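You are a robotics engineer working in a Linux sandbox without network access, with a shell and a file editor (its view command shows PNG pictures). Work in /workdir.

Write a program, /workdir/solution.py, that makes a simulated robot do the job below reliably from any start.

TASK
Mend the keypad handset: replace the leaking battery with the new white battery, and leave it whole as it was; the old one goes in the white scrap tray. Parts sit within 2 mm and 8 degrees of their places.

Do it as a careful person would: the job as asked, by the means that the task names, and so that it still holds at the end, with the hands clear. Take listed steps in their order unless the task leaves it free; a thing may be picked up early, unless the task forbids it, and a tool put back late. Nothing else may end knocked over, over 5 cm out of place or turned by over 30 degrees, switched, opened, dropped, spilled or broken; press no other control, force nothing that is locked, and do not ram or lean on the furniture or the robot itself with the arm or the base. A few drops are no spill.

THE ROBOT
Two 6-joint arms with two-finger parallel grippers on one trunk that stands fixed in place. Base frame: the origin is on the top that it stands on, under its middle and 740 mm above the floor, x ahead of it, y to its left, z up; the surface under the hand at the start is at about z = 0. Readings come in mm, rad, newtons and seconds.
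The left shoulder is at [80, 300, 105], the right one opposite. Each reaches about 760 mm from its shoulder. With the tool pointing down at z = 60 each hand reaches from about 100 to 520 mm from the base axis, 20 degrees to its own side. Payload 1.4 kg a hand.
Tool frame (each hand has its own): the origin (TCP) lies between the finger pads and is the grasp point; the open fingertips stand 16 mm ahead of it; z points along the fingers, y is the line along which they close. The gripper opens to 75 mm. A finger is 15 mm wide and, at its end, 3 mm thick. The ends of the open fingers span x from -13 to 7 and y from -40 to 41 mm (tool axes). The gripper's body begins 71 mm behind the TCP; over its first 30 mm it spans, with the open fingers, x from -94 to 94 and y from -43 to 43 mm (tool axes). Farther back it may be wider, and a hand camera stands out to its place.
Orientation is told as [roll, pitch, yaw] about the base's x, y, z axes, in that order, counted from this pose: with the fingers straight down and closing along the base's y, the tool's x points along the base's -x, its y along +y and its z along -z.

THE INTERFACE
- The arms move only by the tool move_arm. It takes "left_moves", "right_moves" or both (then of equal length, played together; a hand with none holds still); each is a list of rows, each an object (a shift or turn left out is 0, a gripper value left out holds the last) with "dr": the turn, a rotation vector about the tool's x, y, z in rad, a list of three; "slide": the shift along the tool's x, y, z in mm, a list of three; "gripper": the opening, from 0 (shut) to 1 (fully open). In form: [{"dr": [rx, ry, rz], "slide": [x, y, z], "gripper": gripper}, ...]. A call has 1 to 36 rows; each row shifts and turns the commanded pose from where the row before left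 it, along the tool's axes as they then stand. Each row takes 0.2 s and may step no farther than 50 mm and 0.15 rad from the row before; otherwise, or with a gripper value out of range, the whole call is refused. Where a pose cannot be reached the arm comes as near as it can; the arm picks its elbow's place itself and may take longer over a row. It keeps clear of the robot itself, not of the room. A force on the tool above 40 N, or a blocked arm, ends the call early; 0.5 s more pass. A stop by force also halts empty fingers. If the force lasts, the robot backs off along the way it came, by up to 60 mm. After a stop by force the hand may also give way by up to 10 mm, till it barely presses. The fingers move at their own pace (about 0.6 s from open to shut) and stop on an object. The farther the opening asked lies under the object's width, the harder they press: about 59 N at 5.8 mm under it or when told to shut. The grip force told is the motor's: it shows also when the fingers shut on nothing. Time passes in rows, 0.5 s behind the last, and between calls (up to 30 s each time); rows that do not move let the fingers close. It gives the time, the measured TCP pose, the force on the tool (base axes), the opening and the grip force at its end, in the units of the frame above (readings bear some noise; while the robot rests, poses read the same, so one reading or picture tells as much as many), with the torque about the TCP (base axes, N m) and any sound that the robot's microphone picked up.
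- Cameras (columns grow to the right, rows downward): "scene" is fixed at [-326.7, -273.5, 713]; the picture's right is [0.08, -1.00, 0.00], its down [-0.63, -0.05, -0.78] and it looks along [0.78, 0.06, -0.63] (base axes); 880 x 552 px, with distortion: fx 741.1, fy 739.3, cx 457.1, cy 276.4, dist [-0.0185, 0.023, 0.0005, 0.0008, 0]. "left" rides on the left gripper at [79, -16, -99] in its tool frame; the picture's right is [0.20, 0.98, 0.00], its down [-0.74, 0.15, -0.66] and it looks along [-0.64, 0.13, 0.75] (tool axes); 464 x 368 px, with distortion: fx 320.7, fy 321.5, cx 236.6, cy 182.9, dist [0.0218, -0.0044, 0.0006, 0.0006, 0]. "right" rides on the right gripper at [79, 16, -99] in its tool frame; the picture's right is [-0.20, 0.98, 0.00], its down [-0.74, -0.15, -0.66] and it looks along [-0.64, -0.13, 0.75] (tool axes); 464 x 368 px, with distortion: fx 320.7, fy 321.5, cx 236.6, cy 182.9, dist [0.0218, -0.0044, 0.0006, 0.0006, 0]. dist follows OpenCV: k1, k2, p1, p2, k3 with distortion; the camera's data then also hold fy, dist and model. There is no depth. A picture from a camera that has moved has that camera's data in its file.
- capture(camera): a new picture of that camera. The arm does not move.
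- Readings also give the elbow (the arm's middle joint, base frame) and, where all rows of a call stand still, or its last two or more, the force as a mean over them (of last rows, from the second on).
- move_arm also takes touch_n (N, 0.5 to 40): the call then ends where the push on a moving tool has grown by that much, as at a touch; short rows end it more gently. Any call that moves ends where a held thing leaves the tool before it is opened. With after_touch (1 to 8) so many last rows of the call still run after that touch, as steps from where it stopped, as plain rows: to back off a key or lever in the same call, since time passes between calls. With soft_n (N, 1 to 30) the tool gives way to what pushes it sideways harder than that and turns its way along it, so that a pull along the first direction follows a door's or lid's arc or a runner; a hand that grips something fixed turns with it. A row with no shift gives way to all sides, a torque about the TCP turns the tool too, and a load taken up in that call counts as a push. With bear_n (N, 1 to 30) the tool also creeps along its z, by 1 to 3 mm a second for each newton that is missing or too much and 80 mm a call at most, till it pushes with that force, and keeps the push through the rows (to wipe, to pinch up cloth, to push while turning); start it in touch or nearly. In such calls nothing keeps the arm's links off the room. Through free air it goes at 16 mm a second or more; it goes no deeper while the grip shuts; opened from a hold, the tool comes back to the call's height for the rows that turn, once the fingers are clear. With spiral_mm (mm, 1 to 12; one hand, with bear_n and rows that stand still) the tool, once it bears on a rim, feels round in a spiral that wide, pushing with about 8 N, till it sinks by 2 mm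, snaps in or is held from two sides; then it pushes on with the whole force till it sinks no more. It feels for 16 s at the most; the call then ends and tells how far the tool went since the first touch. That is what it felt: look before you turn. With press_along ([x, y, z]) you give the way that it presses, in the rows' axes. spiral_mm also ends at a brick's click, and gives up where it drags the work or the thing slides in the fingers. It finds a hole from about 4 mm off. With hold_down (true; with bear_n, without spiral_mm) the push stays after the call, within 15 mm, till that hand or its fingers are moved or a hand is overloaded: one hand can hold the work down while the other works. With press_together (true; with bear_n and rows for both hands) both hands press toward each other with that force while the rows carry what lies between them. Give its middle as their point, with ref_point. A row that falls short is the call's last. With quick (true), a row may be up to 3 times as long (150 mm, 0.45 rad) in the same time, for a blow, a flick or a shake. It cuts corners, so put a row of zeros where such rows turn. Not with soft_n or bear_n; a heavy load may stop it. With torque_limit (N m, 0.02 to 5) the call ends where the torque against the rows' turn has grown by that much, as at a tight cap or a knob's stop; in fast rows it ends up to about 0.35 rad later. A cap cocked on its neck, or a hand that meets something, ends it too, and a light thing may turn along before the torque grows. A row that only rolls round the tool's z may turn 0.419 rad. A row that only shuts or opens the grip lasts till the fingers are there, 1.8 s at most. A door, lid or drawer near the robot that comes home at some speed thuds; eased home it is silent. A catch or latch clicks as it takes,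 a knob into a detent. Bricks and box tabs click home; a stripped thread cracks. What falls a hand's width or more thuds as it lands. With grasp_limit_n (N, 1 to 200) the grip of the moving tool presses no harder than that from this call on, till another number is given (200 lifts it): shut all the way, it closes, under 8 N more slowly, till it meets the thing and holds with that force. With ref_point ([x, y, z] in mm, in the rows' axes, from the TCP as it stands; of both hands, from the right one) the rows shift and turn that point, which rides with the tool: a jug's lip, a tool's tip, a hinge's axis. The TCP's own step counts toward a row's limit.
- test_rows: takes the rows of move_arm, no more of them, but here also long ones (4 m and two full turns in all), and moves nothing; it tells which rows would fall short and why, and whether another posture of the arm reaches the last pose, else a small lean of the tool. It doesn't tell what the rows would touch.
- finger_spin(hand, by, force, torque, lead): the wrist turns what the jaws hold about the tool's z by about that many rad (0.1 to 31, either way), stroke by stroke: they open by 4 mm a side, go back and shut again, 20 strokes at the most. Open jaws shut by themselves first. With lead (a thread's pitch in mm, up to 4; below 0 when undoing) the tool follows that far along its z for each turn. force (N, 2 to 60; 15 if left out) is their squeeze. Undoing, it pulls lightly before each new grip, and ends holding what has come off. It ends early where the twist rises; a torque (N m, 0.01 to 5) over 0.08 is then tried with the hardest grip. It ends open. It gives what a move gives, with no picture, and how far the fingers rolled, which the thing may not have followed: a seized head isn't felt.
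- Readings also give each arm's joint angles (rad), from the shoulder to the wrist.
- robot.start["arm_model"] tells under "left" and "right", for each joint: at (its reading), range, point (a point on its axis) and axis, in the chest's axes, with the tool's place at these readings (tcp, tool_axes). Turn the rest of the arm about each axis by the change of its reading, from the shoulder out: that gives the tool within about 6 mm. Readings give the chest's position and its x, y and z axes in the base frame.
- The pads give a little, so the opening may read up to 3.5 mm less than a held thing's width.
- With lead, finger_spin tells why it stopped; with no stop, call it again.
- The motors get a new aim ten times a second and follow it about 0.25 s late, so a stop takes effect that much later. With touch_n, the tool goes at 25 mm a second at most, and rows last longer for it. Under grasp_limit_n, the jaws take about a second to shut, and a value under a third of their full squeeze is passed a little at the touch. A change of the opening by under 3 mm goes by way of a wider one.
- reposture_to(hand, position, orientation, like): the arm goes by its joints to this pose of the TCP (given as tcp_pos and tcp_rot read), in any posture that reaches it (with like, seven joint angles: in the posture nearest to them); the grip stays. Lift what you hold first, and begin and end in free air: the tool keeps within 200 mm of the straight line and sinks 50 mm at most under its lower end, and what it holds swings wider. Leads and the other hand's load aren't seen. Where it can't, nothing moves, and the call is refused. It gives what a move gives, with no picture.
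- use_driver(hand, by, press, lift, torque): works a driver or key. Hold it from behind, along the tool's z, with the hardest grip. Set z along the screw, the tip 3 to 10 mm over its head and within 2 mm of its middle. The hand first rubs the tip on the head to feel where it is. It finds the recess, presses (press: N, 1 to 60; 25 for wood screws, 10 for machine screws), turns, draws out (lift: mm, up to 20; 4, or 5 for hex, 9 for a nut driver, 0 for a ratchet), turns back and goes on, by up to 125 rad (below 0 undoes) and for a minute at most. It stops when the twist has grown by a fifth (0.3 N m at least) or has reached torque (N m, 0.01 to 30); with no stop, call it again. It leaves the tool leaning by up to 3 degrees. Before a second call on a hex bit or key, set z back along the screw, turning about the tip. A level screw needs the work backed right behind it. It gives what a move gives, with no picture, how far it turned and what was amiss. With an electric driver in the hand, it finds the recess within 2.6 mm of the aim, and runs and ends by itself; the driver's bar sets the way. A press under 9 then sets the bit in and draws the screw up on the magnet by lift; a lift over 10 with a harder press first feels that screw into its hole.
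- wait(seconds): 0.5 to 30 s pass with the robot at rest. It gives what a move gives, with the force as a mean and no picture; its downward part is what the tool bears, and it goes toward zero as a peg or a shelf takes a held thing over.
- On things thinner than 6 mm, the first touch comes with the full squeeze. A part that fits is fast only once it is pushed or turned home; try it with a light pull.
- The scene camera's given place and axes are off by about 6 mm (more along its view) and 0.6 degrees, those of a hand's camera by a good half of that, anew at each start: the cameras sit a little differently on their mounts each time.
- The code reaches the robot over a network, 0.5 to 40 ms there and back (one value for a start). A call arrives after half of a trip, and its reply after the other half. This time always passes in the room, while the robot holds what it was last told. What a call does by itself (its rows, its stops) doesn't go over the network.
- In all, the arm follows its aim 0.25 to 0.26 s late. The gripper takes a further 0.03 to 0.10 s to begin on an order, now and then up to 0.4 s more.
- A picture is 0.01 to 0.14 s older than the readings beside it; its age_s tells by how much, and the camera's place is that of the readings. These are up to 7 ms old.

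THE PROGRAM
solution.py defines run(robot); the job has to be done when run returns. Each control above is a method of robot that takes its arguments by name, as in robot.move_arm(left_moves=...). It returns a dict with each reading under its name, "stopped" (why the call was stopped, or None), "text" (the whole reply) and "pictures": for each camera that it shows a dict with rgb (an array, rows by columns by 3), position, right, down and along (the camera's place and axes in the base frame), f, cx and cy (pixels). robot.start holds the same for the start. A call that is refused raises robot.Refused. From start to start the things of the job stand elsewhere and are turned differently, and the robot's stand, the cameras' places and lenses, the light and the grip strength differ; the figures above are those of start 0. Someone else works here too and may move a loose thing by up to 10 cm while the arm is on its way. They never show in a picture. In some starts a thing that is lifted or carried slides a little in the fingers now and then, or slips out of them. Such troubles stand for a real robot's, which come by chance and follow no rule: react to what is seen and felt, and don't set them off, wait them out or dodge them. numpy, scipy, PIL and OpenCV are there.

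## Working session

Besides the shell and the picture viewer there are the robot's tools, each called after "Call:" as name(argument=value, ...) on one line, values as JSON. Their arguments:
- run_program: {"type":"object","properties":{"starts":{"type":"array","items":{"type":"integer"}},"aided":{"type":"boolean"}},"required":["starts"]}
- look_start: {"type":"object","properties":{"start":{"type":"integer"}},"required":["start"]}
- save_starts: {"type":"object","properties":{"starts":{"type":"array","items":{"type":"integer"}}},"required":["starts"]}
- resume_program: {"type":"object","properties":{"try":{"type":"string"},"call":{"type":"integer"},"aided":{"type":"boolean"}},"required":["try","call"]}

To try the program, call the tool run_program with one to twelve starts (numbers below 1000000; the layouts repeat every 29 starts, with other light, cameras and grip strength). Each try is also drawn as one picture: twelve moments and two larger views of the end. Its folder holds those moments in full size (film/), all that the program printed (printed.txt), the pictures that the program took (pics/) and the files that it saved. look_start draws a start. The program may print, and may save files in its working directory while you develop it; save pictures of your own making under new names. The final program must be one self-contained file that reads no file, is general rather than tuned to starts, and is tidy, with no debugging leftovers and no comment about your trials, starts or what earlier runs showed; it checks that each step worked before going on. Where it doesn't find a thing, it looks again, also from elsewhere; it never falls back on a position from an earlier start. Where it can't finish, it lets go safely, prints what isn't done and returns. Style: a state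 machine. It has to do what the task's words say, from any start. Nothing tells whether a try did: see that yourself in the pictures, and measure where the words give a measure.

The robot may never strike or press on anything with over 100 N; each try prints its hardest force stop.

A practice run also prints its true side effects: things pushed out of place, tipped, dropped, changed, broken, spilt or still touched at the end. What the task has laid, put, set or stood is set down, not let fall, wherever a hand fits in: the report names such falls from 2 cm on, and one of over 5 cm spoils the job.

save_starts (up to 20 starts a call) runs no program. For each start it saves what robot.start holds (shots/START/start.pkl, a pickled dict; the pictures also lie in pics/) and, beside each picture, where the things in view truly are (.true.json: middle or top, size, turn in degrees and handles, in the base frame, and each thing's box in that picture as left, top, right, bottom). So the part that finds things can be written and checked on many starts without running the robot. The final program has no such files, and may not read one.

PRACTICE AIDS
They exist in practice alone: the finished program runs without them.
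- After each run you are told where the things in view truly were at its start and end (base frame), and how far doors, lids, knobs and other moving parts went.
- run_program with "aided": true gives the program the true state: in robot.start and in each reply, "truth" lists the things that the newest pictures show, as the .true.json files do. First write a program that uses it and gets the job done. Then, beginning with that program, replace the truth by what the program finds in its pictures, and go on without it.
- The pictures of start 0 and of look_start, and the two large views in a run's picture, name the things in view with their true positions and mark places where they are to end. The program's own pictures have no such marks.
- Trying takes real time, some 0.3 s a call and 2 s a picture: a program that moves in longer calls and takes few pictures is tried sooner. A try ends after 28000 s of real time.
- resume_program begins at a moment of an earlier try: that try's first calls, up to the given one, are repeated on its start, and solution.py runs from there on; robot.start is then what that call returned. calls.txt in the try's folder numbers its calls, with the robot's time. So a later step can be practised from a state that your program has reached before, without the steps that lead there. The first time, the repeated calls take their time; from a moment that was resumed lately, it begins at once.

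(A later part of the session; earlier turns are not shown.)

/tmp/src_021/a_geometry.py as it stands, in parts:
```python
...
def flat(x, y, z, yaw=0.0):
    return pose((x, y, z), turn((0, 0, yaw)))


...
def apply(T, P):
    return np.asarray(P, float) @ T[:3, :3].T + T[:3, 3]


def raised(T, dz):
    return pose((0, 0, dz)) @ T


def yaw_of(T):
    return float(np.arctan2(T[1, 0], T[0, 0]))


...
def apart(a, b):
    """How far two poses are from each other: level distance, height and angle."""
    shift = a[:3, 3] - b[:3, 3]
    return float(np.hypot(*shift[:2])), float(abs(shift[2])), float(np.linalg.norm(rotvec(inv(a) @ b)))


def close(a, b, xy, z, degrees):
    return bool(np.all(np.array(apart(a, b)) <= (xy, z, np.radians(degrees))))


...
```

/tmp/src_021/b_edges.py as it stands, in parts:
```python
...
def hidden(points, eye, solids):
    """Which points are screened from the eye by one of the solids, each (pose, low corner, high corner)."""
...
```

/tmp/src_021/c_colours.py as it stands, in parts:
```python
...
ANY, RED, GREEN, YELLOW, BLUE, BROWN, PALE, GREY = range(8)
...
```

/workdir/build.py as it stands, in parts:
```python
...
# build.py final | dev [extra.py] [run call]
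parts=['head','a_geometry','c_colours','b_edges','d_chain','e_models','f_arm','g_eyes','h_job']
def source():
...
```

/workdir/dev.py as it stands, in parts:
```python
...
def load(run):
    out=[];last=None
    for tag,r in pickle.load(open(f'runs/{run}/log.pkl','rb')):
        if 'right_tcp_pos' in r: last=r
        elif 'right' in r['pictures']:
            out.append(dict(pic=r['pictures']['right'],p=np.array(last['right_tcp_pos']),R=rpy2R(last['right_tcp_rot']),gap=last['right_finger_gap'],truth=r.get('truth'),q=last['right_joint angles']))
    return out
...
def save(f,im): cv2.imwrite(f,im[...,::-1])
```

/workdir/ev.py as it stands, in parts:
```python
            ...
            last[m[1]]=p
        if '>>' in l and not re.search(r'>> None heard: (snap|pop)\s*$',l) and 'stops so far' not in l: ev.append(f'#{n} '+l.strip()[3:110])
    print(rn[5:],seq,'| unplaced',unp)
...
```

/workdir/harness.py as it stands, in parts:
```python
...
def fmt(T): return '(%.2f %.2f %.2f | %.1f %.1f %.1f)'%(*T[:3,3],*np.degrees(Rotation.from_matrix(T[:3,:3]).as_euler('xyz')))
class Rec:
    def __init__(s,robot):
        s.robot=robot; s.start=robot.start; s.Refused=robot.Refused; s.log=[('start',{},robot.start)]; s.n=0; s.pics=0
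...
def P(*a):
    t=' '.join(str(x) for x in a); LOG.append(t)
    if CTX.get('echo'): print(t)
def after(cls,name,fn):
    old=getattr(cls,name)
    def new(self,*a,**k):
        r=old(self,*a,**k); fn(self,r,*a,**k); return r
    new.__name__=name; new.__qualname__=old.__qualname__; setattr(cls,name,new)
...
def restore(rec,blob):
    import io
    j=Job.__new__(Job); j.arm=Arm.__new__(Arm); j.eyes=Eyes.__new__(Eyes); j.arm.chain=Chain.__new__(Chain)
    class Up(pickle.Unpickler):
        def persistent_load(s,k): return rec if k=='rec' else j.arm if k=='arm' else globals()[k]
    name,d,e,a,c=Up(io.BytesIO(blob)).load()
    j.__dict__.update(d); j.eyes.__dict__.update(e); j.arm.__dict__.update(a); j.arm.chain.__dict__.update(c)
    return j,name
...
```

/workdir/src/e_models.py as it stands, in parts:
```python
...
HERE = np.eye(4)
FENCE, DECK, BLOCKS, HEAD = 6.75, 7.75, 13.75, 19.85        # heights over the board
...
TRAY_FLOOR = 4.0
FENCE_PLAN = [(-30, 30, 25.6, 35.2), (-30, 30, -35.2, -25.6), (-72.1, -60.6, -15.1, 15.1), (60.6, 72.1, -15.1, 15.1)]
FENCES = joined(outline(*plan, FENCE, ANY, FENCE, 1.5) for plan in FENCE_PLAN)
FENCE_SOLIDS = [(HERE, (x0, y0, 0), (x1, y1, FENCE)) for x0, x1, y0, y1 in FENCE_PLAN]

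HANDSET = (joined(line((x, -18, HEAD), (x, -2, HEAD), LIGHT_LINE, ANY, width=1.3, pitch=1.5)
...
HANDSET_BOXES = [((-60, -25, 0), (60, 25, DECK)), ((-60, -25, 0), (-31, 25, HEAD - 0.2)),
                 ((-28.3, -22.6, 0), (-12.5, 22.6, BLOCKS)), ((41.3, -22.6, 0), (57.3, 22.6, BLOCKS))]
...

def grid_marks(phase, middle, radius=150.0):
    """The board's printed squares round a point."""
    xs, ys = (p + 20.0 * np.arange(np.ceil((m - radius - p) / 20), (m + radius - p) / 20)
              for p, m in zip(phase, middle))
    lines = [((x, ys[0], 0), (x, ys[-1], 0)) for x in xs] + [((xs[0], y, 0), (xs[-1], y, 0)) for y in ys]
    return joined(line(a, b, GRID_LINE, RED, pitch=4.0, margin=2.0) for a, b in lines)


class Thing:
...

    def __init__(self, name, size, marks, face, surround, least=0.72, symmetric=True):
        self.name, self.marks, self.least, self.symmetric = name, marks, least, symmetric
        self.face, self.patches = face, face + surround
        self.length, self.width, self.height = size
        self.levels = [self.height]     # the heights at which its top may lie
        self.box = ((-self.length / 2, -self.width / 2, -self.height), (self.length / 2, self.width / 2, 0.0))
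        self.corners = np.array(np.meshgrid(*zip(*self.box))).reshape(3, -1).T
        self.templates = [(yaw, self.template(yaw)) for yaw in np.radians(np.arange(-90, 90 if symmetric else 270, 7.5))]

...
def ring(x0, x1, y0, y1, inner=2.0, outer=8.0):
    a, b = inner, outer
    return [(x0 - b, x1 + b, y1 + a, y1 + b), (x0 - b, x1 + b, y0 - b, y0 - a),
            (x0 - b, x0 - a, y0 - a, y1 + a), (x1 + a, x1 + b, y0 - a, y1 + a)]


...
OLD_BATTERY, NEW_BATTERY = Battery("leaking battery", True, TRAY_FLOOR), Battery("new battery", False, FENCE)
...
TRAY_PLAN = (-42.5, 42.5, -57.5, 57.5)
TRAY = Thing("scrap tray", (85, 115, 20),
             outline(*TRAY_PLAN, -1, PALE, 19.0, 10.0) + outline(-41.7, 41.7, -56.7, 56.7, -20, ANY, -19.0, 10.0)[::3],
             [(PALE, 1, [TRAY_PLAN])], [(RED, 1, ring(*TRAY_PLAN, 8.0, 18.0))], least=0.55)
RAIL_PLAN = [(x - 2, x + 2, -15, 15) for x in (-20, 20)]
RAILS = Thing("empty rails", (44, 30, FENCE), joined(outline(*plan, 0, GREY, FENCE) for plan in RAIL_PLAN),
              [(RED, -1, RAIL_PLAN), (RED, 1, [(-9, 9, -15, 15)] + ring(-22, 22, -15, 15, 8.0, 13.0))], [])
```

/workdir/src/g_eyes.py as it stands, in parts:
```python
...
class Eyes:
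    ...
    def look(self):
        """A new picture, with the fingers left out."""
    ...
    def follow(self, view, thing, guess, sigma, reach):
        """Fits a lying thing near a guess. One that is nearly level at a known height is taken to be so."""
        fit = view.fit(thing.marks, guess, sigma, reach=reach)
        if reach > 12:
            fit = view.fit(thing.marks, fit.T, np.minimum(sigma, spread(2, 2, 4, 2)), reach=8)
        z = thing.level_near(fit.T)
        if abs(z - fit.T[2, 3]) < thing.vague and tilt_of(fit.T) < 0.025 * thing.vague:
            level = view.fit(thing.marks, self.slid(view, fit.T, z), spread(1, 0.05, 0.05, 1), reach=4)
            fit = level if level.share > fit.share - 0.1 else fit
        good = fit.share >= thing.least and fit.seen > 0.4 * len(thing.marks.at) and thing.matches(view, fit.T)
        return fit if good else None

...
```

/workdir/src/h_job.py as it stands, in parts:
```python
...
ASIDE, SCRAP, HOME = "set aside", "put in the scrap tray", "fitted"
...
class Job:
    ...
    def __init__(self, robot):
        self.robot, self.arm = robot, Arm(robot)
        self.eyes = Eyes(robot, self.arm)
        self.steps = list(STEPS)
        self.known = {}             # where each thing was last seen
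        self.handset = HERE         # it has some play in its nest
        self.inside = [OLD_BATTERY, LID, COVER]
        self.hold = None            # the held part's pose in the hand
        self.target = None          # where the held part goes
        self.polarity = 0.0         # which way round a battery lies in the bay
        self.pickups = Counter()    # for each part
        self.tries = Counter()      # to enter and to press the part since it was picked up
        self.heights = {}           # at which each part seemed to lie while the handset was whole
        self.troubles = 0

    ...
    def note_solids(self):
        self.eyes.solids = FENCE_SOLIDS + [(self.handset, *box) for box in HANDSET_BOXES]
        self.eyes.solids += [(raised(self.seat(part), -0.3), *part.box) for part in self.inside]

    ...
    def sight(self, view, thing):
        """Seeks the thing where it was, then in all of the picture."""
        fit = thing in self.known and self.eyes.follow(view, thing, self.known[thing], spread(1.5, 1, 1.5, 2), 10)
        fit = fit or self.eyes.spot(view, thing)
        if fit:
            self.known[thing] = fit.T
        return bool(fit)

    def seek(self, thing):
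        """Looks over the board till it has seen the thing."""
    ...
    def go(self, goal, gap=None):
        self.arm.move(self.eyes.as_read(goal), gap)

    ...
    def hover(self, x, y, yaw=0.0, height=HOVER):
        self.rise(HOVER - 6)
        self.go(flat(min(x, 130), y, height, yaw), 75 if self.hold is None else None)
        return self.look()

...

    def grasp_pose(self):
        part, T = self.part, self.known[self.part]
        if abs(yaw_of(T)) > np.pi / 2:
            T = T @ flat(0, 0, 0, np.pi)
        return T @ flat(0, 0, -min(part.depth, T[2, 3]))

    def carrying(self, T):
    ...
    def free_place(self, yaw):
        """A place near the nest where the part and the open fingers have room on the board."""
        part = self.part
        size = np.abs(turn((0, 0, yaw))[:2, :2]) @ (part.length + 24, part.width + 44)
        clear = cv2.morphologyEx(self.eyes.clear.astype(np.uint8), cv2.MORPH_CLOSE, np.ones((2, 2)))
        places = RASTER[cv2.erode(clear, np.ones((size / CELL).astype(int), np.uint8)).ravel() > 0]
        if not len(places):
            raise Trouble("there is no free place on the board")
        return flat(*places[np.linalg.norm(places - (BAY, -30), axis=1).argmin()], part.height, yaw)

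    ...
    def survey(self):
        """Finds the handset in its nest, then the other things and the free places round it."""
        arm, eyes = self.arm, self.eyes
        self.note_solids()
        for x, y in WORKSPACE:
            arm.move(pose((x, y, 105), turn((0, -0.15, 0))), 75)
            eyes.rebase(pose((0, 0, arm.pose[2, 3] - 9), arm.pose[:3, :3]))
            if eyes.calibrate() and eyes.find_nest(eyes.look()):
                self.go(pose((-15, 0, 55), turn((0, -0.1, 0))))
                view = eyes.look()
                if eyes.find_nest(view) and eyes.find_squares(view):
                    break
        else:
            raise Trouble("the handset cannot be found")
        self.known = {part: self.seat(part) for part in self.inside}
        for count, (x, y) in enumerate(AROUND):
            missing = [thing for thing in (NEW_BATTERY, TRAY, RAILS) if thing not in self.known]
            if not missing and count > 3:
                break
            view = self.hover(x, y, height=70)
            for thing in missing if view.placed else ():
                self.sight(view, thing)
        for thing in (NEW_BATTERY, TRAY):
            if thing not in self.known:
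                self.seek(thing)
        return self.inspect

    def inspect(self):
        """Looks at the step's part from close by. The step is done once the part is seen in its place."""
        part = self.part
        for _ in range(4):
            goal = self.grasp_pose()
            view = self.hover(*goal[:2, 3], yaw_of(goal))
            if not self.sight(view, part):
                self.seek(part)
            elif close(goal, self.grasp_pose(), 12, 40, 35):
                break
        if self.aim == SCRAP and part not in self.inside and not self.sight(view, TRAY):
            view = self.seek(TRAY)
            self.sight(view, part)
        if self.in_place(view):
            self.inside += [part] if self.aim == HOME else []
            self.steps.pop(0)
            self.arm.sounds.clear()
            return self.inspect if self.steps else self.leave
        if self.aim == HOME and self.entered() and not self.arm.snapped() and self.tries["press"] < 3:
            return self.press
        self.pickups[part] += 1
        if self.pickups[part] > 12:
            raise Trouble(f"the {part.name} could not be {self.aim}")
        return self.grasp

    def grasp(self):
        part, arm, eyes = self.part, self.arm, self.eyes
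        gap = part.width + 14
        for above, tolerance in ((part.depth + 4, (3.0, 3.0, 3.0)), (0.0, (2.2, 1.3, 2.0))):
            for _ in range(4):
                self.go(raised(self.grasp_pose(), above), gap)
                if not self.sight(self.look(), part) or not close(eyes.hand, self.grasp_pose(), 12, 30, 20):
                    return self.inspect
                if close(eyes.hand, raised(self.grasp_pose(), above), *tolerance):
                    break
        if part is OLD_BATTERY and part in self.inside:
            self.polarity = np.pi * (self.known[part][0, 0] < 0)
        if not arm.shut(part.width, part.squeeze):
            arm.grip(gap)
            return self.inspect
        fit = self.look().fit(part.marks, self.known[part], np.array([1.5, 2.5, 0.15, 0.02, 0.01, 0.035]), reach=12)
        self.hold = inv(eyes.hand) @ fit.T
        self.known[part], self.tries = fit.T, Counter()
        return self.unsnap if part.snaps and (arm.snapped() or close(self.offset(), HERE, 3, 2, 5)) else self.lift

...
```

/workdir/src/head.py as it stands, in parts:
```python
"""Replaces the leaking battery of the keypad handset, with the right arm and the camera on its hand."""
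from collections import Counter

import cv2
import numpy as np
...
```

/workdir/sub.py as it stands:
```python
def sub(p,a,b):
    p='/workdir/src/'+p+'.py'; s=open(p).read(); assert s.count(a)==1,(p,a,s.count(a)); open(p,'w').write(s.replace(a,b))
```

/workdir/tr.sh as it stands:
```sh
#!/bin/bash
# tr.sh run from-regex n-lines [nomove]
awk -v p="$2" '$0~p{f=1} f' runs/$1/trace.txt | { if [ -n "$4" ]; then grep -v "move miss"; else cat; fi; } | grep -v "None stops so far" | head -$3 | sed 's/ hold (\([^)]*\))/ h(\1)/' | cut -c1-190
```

```bash
cd /workdir && grep -m3 "sight scrap tray True" runs/031_start65/trace.txt | cut -c1-170; ./tr.sh 031_start65 "SABOTAGE" 62 1 | cut -c1-150 | grep -v "sight scrap"; cat > t20.py <<'E'
import pickle,numpy as np,sys
from dev import save
ims=[]
for a in sys.argv[1:]:
    rn,k=a.split(':'); log=pickle.load(open(f'runs/{rn}/log.pkl','rb')); k=int(k)
    while log[k][0]!='capture': k-=1
    ims.append(log[k][2]['pictures']['right']['rgb'])
while len(ims)%3: ims.append(ims[0]*0)
save('v/a.png',np.vstack([np.hstack(ims[i:i+3]) for i in range(0,len(ims),3)]))
E
cp t20.py pic.py; python pic.py 031_start65:7 031_start65:83 031_start65:140 031_start68:160 031_start73:80 031_start73:200
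```

```text
    sight scrap tray True (-112.64 -206.74 20.00 | -0.0 0.0 -90.0) 0.55/87 0.55/87 0.55/87
    sight scrap tray True (149.25 -0.22 20.61 | 0.0 1.0 -0.0) 0.00/0 0.00/0 0.92/177 0.92/177 0.69/177
    sight scrap tray True (150.62 -0.05 20.02 | -0.0 -0.0 0.0) 0.98/168 0.98/168
      >> SABOTAGE drop leaking battery (-12.00 -40.05 36.98 | -0.4 0.4 0.4)
== inspect [leaking battery put in the scrap tray] call 82 t=98.8
  look#85 hand (-10.65 -40.67 44.13 | 0.1 -0.4 0.3) d0.6?
    truth [-12.  -44.   12.7] 9.0 6
    sight leaking battery True (-12.29 -43.60 16.28 | -5.5 1.0 9.0) 0.34/100 0.69/74 0.68/74 0.64/74 0.72/74 0.70/74 0.74/74 0.49/53
    truth [150.    0.    9.7] 0.0 0
  look#87 hand (-110.43 -199.75 70.46 | 0.1 -1.3 0.1) d7.7?
    truth [150.    0.    9.7] 0.0 0
  look#89 hand (-148.32 -121.56 71.58 | 0.6 -0.1 -0.4) d1.8
    truth [150.    0.    9.7] 0.0 0
  look#91 hand (-9.34 -100.76 70.10 | 0.4 -0.5 0.0) d2.0?
    truth [150.    0.    9.7] 0.0 0
  look#93 hand (-150.70 -34.89 71.19 | -0.1 -0.0 0.1) d0.4?
    truth [150.    0.    9.7] 0.0 0
  look#95 hand (-18.76 2.74 69.80 | 0.1 -0.3 0.3) d1.4
    truth [-12.  -44.   12.7] 9.0 6
    sight leaking battery True (-12.18 -43.49 16.19 | -5.6 1.2 9.0) 0.94/54
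== grasp [leaking battery put in the scrap tray] call 95 t=123.8
  look#97 hand (-13.32 -43.42 19.31 | -6.0 1.1 8.9) d1.1?
    truth [-12.  -44.   12.7] 9.0 6
    sight leaking battery True (-12.22 -43.61 16.09 | -5.6 1.0 9.0) 0.94/100
  look#99 hand (-12.54 -45.35 16.38 | -5.5 1.2 9.3) d0.8
    truth [-12.  -44.   12.7] 9.0 6
    sight leaking battery True (-12.20 -43.59 16.05 | -5.8 1.0 9.0) 0.93/100
  look#101 hand (-12.62 -45.34 16.21 | -5.5 0.9 9.2) d0.9
    truth [-12.  -44.   12.7] 9.0 6
    sight leaking battery True (-12.24 -43.55 16.07 | -5.7 1.0 9.1) 0.95/100
  look#103 hand (-12.63 -45.32 16.24 | -5.6 0.9 9.2) d0.3
    truth [-12.  -44.   12.7] 9.0 6
    sight leaking battery True (-12.25 -43.48 16.04 | -5.8 1.0 9.1) 0.95/100
  look#105 hand (-12.65 -45.27 16.26 | -5.7 0.9 9.1) d0.9
    truth [-12.  -44.   12.7] 9.0 6
    sight leaking battery True (-12.26 -43.44 16.03 | -5.8 1.0 9.2) 0.94/100
    grip (0,) {'grasp_limit_n': 30} (-13.97 -43.72 18.01 | -5.3 1.1 9.2) F [-0.6 -1.3 -0.6] gap 32.6
  look#107 hand (-13.74 -42.24 16.17 | -5.1 1.0 9.2) d2.4
== lift [leaking battery put in the scrap tray] call 107 t=134.3
== inspect [leaking battery put in the scrap tray] call 108 t=135.8
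  look#110 hand (-13.76 -43.90 39.12 | -0.0 0.2 9.1) d1.3?
    truth [-12.  -44.   12.7] 9.0 6
    sight leaking battery True (-12.36 -43.43 16.21 | -5.5 1.0 9.3) 0.33/100 0.50/100 0.50/100 0.51/100 0.51/100 0.52/100 0.47/100 0.39/67
    truth [150.    0.    9.7] 0.0 0
  look#112 hand (128.89 -1.68 69.56 | 1.4 -4.8 0.3) d2.5?
    sight leaking battery False (-12.36 -43.43 16.21 | -5.5 1.0 9.3) 0.00/0
== grasp [leaking battery put in the scrap tray] call 112 t=145.1
  look#114 hand (-10.88 -44.94 16.97 | -5.3 1.5 8.8) d1.5?
    truth [-12.  -44.   12.7] 9.0 6
    sight leaking battery True (-12.31 -43.39 16.11 | -5.5 1.0 9.2) 0.95/100
  look#116 hand (-13.32 -44.79 19.00 | -5.5 1.2 9.1) d1.3
    truth [-12.  -44.   12.7] 9.0 6
    sight leaking battery True (-12.31 -43.37 16.11 | -5.6 1.1 9.2) 0.94/100
  look#118 hand (-13.62 -44.71 16.46 | -5.8 1.1 9.2) d2.0
    truth [-12.  -44.   12.7] 9.0 6
    sight leaking battery True (-12.28 -43.34 16.07 | -5.8 1.1 9.2) 0.94/100
  look#120 hand (-13.62 -44.67 16.39 | -5.8 1.1 9.3) d0.4
```

View /workdir/v/a.png

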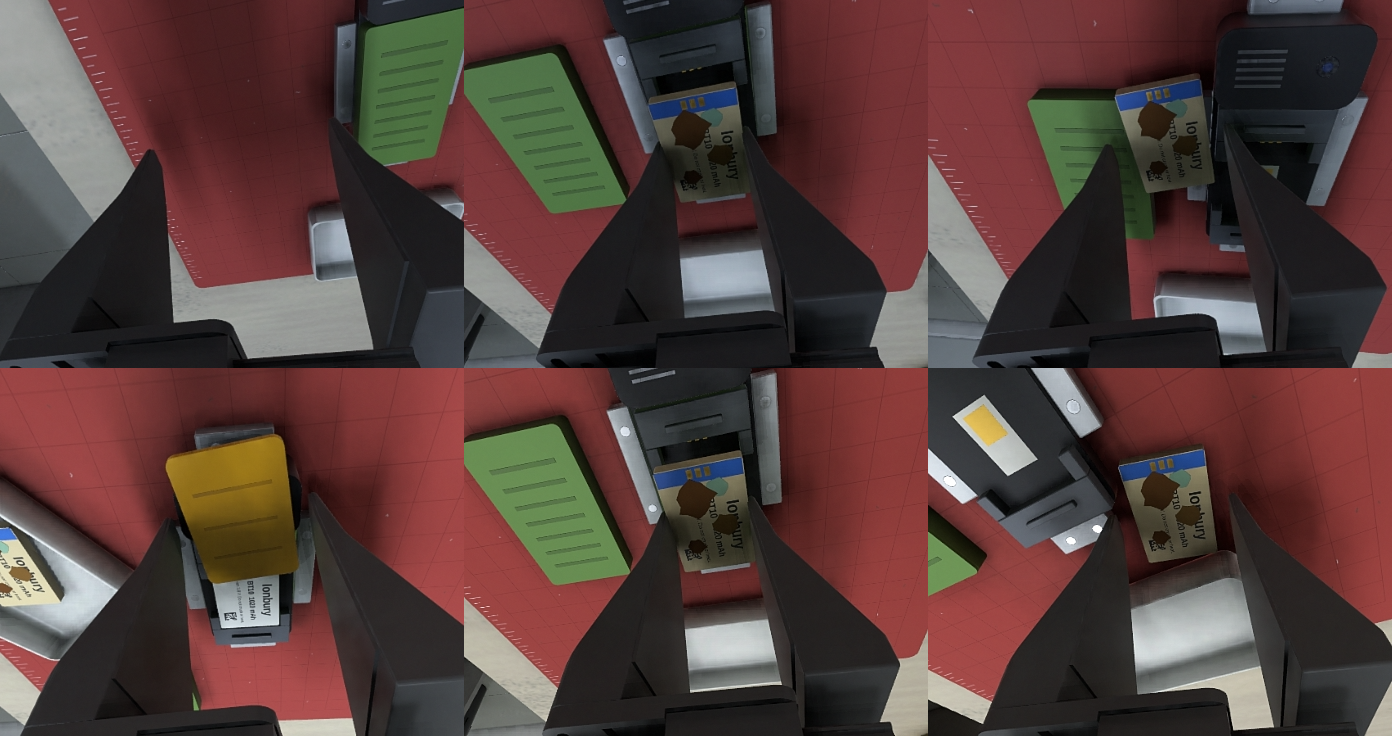

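```bash
cd /workdir && python - <<'E'
import re,glob,numpy as np
v=[]
for f in glob.glob('runs/029_*/trace.txt')+glob.glob('runs/03[01]_*/trace.txt'):
    for l in open(f):
        if 'sight scrap tray True' in l: v.append(max(float(x) for x in re.findall(r'(\d\.\d\d)/\d+',l)))
print(len(v),np.sort(v)[:14])
E
python - <<'E'
import sys; sys.path.insert(0,'/workdir')
from sub import sub
sub('e_models','''    def __init__(self, name, size, marks, face, surround, least=0.72, symmetric=True):
        self.name, self.marks, self.least, self.symmetric = name, marks, least, symmetric
''','''    def __init__(self, name, size, marks, face, surround, boxes=None, symmetric=True):
        self.name, self.marks, self.symmetric = name, marks, symmetric
''')
sub('e_models','''        self.corners = np.array(np.meshgrid(*zip(*self.box)))''','''        self.boxes = boxes or [self.box]
        self.corners = np.array(np.meshgrid(*zip(*self.box)))''')
sub('e_models','''def grid_marks(''','''def finger_room(width, gap):
    """Points on the underside of the room that the fingers need, to shut from this gap to that width."""
    across = np.linspace(width / 2 + 0.5, gap / 2 + 4, 4)
    return np.array([(x, side * y, z - 0.8) for x, z in ((-8, 0), (0, 0), (7, 0), (13, 6), (19, 13))
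                     for y in across for side in (1, -1)])


def blocks(plans, low, high):
    return [((x0, y0, low), (x1, y1, high)) for x0, x1, y0, y1 in plans]


def grid_marks(''')
sub('e_models','''[(PALE, 1, [TRAY_PLAN])], [(RED, 1, ring(*TRAY_PLAN, 8.0, 18.0))], least=0.55)''','''[(PALE, 1, [TRAY_PLAN])], [(RED, 1, ring(*TRAY_PLAN, 8.0, 18.0))],
             blocks(ring(*TRAY_PLAN, -3.0, 0.0), -20, 0) + blocks([TRAY_PLAN], -20, TRAY_FLOOR - 20))''')
sub('e_models','''ring(-22, 22, -15, 15, 8.0, 13.0))], [])''','''ring(-22, 22, -15, 15, 8.0, 13.0))], [],
              blocks(RAIL_PLAN, -FENCE, 0))''')
sub('g_eyes','fit.share >= thing.least and','fit.share > 0.72 and')
sub('h_job','''        self.handset = HERE ''','''        self.fixtures = list(FENCE_SOLIDS)
        self.handset = HERE ''')
sub('h_job','''        self.hold = None            # the held''','''        self.grip = None            # where the fingers take the part: how far along it, how deep and from what gap
        self.misses = Counter()     # grips that were tried since a part was last brought somewhere
        self.hold = None            # the held''')
sub('h_job','''        self.eyes.solids = FENCE_SOLIDS + [''','''        self.eyes.solids = self.fixtures + [''')
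sub('h_job','''    def grasp_pose(self):
        part, T = self.part, self.known[self.part]
        if abs(yaw_of(T)) > np.pi / 2:
            T = T @ flat(0, 0, 0, np.pi)
        return T @ flat(0, 0, -min(part.depth, T[2, 3]))
''','''    def over(self, along=0.0, depth=0.0):
        """The hand's pose with the fingertips on either side of the part."""
        T = self.known[self.part]
        T = T @ flat(0, 0, 0, np.pi * (abs(yaw_of(T)) > np.pi / 2)) @ flat(along, 0, 0)
        return T @ flat(0, 0, -min(depth, T[2, 3]))

    def best_grip(self):
        """The deepest grip near the part's middle for which the fingers have room, and that has not failed."""
        part, worth = self.part, {}
        solids = self.fixtures + [(self.handset, *box) for box in HANDSET_BOXES] + [
            (T, *box) for thing, T in self.known.items() if thing is not part for box in thing.boxes]
        above = apply(self.over(), (0, 0, 1000))
        for step, spare in product(range(-3, 4), (14, 7)):
            along, gap = step * (part.length - 10) / 6, part.width + spare
            for depth in np.arange(part.depth, 1.5, -0.5):
                if not hidden(apply(self.over(along, depth), finger_room(part.width, gap)), above, solids).any():
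                    break
            worth[along, depth, gap] = (min(depth, part.height, 6) + 0.1 * spare - 0.4 * abs(step)
                                        - 0.6 * self.misses[along, gap])
        return max(worth, key=worth.get)
''')
sub('h_job','''            goal = self.grasp_pose()
            view = self.hover(*goal[:2, 3], yaw_of(goal))
            if not self.sight(view, part):
                self.seek(part)
            elif close(goal, self.grasp_pose(), 12, 40, 35):
                break
        if self.aim == SCRAP and part not in self.inside and not self.sight(view, TRAY):''','''            goal = self.over()
            view = self.hover(*goal[:2, 3], yaw_of(goal))
            if not self.sight(view, part):
                self.seek(part)
            elif close(goal, self.over(), 12, 40, 35):
                break
        if self.aim == SCRAP and apart(self.over(), self.known[TRAY])[0] < 80 and not self.sight(view, TRAY):''')
sub('h_job','''        gap = part.width + 14
        for above, tolerance in ((part.depth + 4, (3.0, 3.0, 3.0)), (0.0, (2.2, 1.3, 2.0))):
            for _ in range(4):
                self.go(raised(self.grasp_pose(), above), gap)
                if not self.sight(self.look(), part) or not close(eyes.hand, self.grasp_pose(), 12, 30, 20):
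                    return self.inspect
                if close(eyes.hand, raised(self.grasp_pose(), above), *tolerance):
                    break
''','''        along, depth, gap = self.best_grip()
        self.misses[along, gap] += 1
        for level, tolerance in ((-4.0, ((gap - part.width) / 4.5, 3.0, 3.0)), (depth, (2.2, 1.3, 2.0))):
            for _ in range(4):
                self.go(self.over(along, level), gap)
                if not self.sight(self.look(), part) or not close(eyes.hand, self.over(along), 12, 30, 20):
                    return self.inspect
                if close(eyes.hand, self.over(along, level), *tolerance):
                    break
''')
sub('h_job','''        self.grip = None            # where the fingers take the part: how far along it, how deep and from what gap
        self.misses = Counter()     # grips that were tried since a part was last brought somewhere
''','''        self.misses = Counter()     # grips that were tried since a part was last carried
''')
sub('h_job','''        part = self.part
        for _ in range(12):''','''        part, self.misses = self.part, Counter()
        for _ in range(12):''')
sub('h_job','''                self.seek(thing)
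        return self.inspect''','''                self.seek(thing)
        for thing in (NEW_BATTERY, RAILS):
            if thing in self.known and abs(self.known[thing][2, 3] - max(thing.levels)) < 2:
                rails = raised(self.known[thing], FENCE - self.known[thing][2, 3])
                self.fixtures += [(rails, *box) for box in RAILS.boxes]
        return self.inspect''')
sub('head','''from collections import Counter
''','''from collections import Counter
from itertools import product
''')
sub('e_models','''FENCE_SOLIDS = [(HERE, (x0, y0, 0), (x1, y1, FENCE)) for x0, x1, y0, y1 in FENCE_PLAN]
''','')
sub('h_job','list(FENCE_SOLIDS)','[(HERE, *box) for box in blocks(FENCE_PLAN, 0, FENCE)]')
E
cat >> harness.py <<'E'
if hasattr(Job,'best_grip'): after(Job,'best_grip',lambda j,r: P('    plan',np.array(r),'' if abs(r[0])<1 and r[1]==j.part.depth and r[2]==j.part.width+14 else '>> GRIP %s %s'%(np.array(r),fmt(j.known[j.part]))))
E
sed -i "s/ev.append(f'#{n} '+l.strip()\[3:110\])/ev.append(f'#{n} '+l.split('>>')[1][:100].strip())/" ev.py
cat > t23.py <<'E'
import sys,re,pickle,build,time
import numpy as np
G={}; exec(build.dev(),G); globals().update({k:v for k,v in G.items() if k[0]!='_'})
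for rn in sys.argv[1:]:
    S=pickle.load(open(f'runs/{rn}/snaps.pkl','rb')); last=None
    for l in open(f'runs/{rn}/trace.txt'):
        m=re.match(r'== grasp .* call (\d+)',l)
        if m:
            j,name=restore(None,S[int(m[1])]); j.misses=Counter(); j.fixtures=[(HERE,*b) for b in blocks(FENCE_PLAN,0,FENCE)]
            t=time.time(); g=j.best_grip(); s='%s %s'%(j.part.name,np.array(g))
            if s!=last: print(rn,m[1],s,fmt(j.known[j.part]),'%.2f'%(time.time()-t))
            last=s
E
python t23.py 031_start65 031_start68 031_start73 031_start75
```

```text
230 [0.55 0.75 0.76 0.79 0.8  0.82 0.82 0.83 0.83 0.83 0.83 0.83 0.84 0.84]
031_start65 15 green cover [ 0.   8.5 64. ] (14.49 -0.06 19.63 | 0.0 0.0 0.0) 0.10
031_start65 45 yellow lid [ 0.  6. 56.] (13.79 0.09 17.66 | -0.0 -0.0 0.6) 0.12
031_start65 70 leaking battery [ 0.  5. 48.] (13.76 -0.00 13.75 | -0.0 0.0 0.6) 0.20
031_start65 95 leaking battery [ 0.  2. 48.] (-12.18 -43.49 16.19 | -5.6 1.2 9.0) 0.23
031_start65 148 leaking battery [21.5  5.  48. ] (-12.21 -42.41 16.06 | -5.7 0.8 8.4) 0.25
031_start65 165 leaking battery [-7.17  5.   41.  ] (-12.81 -47.00 16.02 | -8.7 1.8 11.8) 0.24
031_start65 269 leaking battery [ 0.  2. 48.] (-13.11 -46.21 16.01 | -8.6 1.8 11.4) 0.28
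031_start68 15 green cover [ 0.   8.5 64. ] (14.47 -0.03 19.63 | -0.0 0.0 -0.0) 0.05
031_start68 64 yellow lid [ 0.  6. 56.] (13.86 0.12 17.66 | -0.0 -0.0 0.6) 0.12
031_start68 90 leaking battery [ 0.  5. 48.] (13.95 -0.05 13.75 | -0.0 0.0 0.3) 0.16
031_start68 112 new battery [ 0.  5. 48.] (-140.18 -80.03 12.76 | -0.0 -0.0 -0.0) 0.03
031_start68 138 yellow lid [ 0.  6. 56.] (-140.96 9.05 10.75 | 0.0 -0.0 0.0) 0.04
031_start68 156 yellow lid [ 0.   4.5 56. ] (-41.60 -0.13 23.32 | 0.1 0.1 7.4) 0.13
031_start73 15 green cover [ 0.   8.5 64. ] (14.51 -0.05 19.63 | 0.0 0.0 -0.0) 0.06
031_start73 41 yellow lid [ 0.  6. 56.] (13.92 0.08 17.65 | 0.0 -0.0 0.6) 0.11
031_start73 67 leaking battery [ 0.  5. 48.] (14.18 -0.01 13.75 | -0.0 0.0 0.2) 0.18
031_start73 129 leaking battery [ 0.  2. 48.] (74.99 37.33 6.00 | 0.0 0.0 -14.1) 0.27
031_start73 193 leaking battery [ 0.  5. 41.] (75.50 40.46 6.00 | -0.0 0.0 -15.8) 0.26
031_start75 15 green cover [ 0.   8.5 64. ] (14.46 0.03 19.63 | 0.0 0.0 0.0) 0.04
031_start75 41 yellow lid [ 0.  6. 56.] (13.87 0.12 17.66 | -0.0 -0.0 0.6) 0.09
031_start75 127 leaking battery [ 0.  5. 48.] (14.11 0.19 13.76 | -0.0 -0.0 0.3) 0.18
031_start75 164 new battery [ 0.  5. 48.] (-140.12 -80.00 12.77 | -0.0 -0.0 -0.1) 0.04
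031_start75 188 yellow lid [ 0.  6. 56.] (-140.38 9.57 10.76 | -0.0 -0.0 0.1) 0.04
031_start75 242 green cover [ 0.   8.5 64. ] (13.68 -80.35 11.03 | -0.0 -0.0 -0.0) 0.04
```

```bash
cd /workdir && ls -la . src && wc -l src/* && cat build.py
```

```text
.:
total 83048
drwxr-xr-x  9 agent agent     4096 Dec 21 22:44 .
drwxr-xr-x 22 root  root      4096 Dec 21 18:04 ..
drwxr-xr-x  2 agent agent     4096 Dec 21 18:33 __pycache__
-rw-r--r--  1 agent agent     1048 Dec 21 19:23 build.py
-rw-r--r--  1 agent agent      552 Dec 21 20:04 collect.py
-rw-r--r--  1 agent agent     1389 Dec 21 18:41 dev.py
-rw-r--r--  1 agent agent      873 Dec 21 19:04 eng.py
-rw-r--r--  1 agent agent     1920 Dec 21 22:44 ev.py
-rw-r--r--  1 agent agent     6488 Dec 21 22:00 f_arm_keep.py
-rw-r--r--  1 agent agent     1044 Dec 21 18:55 fing.pkl
-rw-r--r--  1 agent agent     5823 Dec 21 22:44 harness.py
-rw-r--r--  1 agent agent     1061 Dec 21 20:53 ins.py
-rw-r--r--  1 agent agent     1071 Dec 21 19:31 jl.py
-rw-r--r--  1 agent agent     3450 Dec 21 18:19 lib.py
-rw-r--r--  1 agent agent      686 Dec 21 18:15 mont.py
-rw-r--r--  1 agent agent     1402 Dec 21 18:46 mv.py
-rw-r--r--  1 agent agent      466 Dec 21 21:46 o1.txt
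-rw-r--r--  1 agent agent      428 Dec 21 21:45 o2.txt
-rw-r--r--  1 agent agent      373 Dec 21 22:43 pic.py
drwxr-xr-x  2 agent agent     4096 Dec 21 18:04 pics
-rw-r--r--  1 agent agent 38380997 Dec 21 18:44 posed.pkl
-rw-r--r--  1 agent agent     1204 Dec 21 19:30 replay.py
-rw-r--r--  1 agent agent     1101 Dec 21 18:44 repose.py
drwxr-xr-x 89 agent agent     4096 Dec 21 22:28 runs
drwxr-xr-x 42 agent agent     4096 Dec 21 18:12 shots
-rw-r--r--  1 agent agent    69265 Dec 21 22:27 solution.py
drwxr-xr-x  2 agent agent     4096 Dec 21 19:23 src
drwxr-xr-x  3 agent agent     4096 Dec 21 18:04 start0
-rw-r--r--  1 agent agent      138 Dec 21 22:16 sub.py
-rw-r--r--  1 agent agent     1307 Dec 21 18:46 t1.py
-rw-r--r--  1 agent agent     1345 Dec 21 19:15 t10.py
-rw-r--r--  1 agent agent     1073 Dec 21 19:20 t11.py
-rw-r--r--  1 agent agent      590 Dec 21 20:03 t12.py
-rw-r--r--  1 agent agent      844 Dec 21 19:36 t13.py
-rw-r--r--  1 agent agent     1404 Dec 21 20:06 t14.py
-rw-r--r--  1 agent agent      922 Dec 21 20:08 t15.py
-rw-r--r--  1 agent agent      357 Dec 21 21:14 t16.py
-rw-r--r--  1 agent agent      364 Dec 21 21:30 t17.py
-rw-r--r--  1 agent agent     1165 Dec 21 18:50 t2.py
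-rw-r--r--  1 agent agent      373 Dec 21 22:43 t20.py
-rw-r--r--  1 agent agent      918 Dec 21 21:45 t21.py
-rw-r--r--  1 agent agent      789 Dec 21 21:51 t22.py
-rw-r--r--  1 agent agent      639 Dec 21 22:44 t23.py
-rw-r--r--  1 agent agent     1573 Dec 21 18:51 t3.py
-rw-r--r--  1 agent agent     1394 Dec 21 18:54 t4.py
-rw-r--r--  1 agent agent     2365 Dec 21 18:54 t5.py
-rw-r--r--  1 agent agent     1199 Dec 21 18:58 t6.py
-rw-r--r--  1 agent agent     1236 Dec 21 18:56 t7.py
-rw-r--r--  1 agent agent      652 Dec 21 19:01 t8.py
-rw-r--r--  1 agent agent      769 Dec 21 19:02 t9.py
-rwxr-xr-x  1 agent agent      251 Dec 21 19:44 tr.sh
drwxr-xr-x  2 agent agent     4096 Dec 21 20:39 v
-rw-r--r--  1 agent agent 46350073 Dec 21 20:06 views.pkl
-rw-r--r--  1 agent agent     3034 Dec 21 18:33 vis0.py
-rw-r--r--  1 agent agent      468 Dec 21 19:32 x1.py
-rw-r--r--  1 agent agent      854 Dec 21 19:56 x2.py
-rw-r--r--  1 agent agent      538 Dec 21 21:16 x3.py
-rw-r--r--  1 agent agent      731 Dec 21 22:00 x4.py
-rw-r--r--  1 agent agent      968 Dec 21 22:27 xs.py

src:
total 92
drwxr-xr-x 2 agent agent  4096 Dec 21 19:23 .
drwxr-xr-x 9 agent agent  4096 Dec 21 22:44 ..
-rw-r--r-- 1 agent agent  1485 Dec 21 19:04 a_geometry.py
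-rw-r--r-- 1 agent agent 12675 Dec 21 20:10 b_edges.py
-rw-r--r-- 1 agent agent  1205 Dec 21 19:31 c_colours.py
-rw-r--r-- 1 agent agent  2259 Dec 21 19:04 d_chain.py
-rw-r--r-- 1 agent agent  8563 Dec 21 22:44 e_models.py
-rw-r--r-- 1 agent agent  6649 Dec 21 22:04 f_arm.py
-rw-r--r-- 1 agent agent 11429 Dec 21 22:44 g_eyes.py
-rw-r--r-- 1 agent agent 20108 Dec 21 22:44 h_job.py
-rw-r--r-- 1 agent agent   287 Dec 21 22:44 head.py
   68 src/a_geometry.py
  250 src/b_edges.py
   23 src/c_colours.py
   46 src/d_chain.py
  161 src/e_models.py
  132 src/f_arm.py
  231 src/g_eyes.py
  433 src/h_job.py
    8 src/head.py
 1352 total
import sys,re
# build.py final | dev [extra.py] [run call]
parts=['head','a_geometry','c_colours','b_edges','d_chain','e_models','f_arm','g_eyes','h_job']
def source():
    return '\n\n\n'.join(open(f'/workdir/src/{p}.py').read().strip('\n') for p in parts)+'\n'
def dev(extra=None,resume=None):
    s=source()
    body=s[s.index('# -------- states'):]
    states=sorted(set(re.findall(r'self\.(\w+)\b(?![\(\w.\[])',' '.join(l for l in body.split('\n') if 'return ' in l)))&set(re.findall(r'def (\w+)\(self\):',body))|{'survey'})
    s+='\nSTATES_=%r\nRESUME_=%r\n'%(states,resume)+open('/workdir/harness.py').read()
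    if extra: s+='\n'+open(extra).read()
    return s
if __name__=='__main__':
    a=sys.argv[1:]
    if a[0]=='final': s=source()
    else:
        extra=[x for x in a[1:] if x.endswith('.py')]; r=[x for x in a[1:] if not x.endswith('.py')]
        s=dev(extra[0] if extra else None,(r[0],int(r[1])) if r else None)
    compile(s,'solution.py','exec'); open('/workdir/solution.py','w').write(s); print(len(s.split('\n')),'lines')
```

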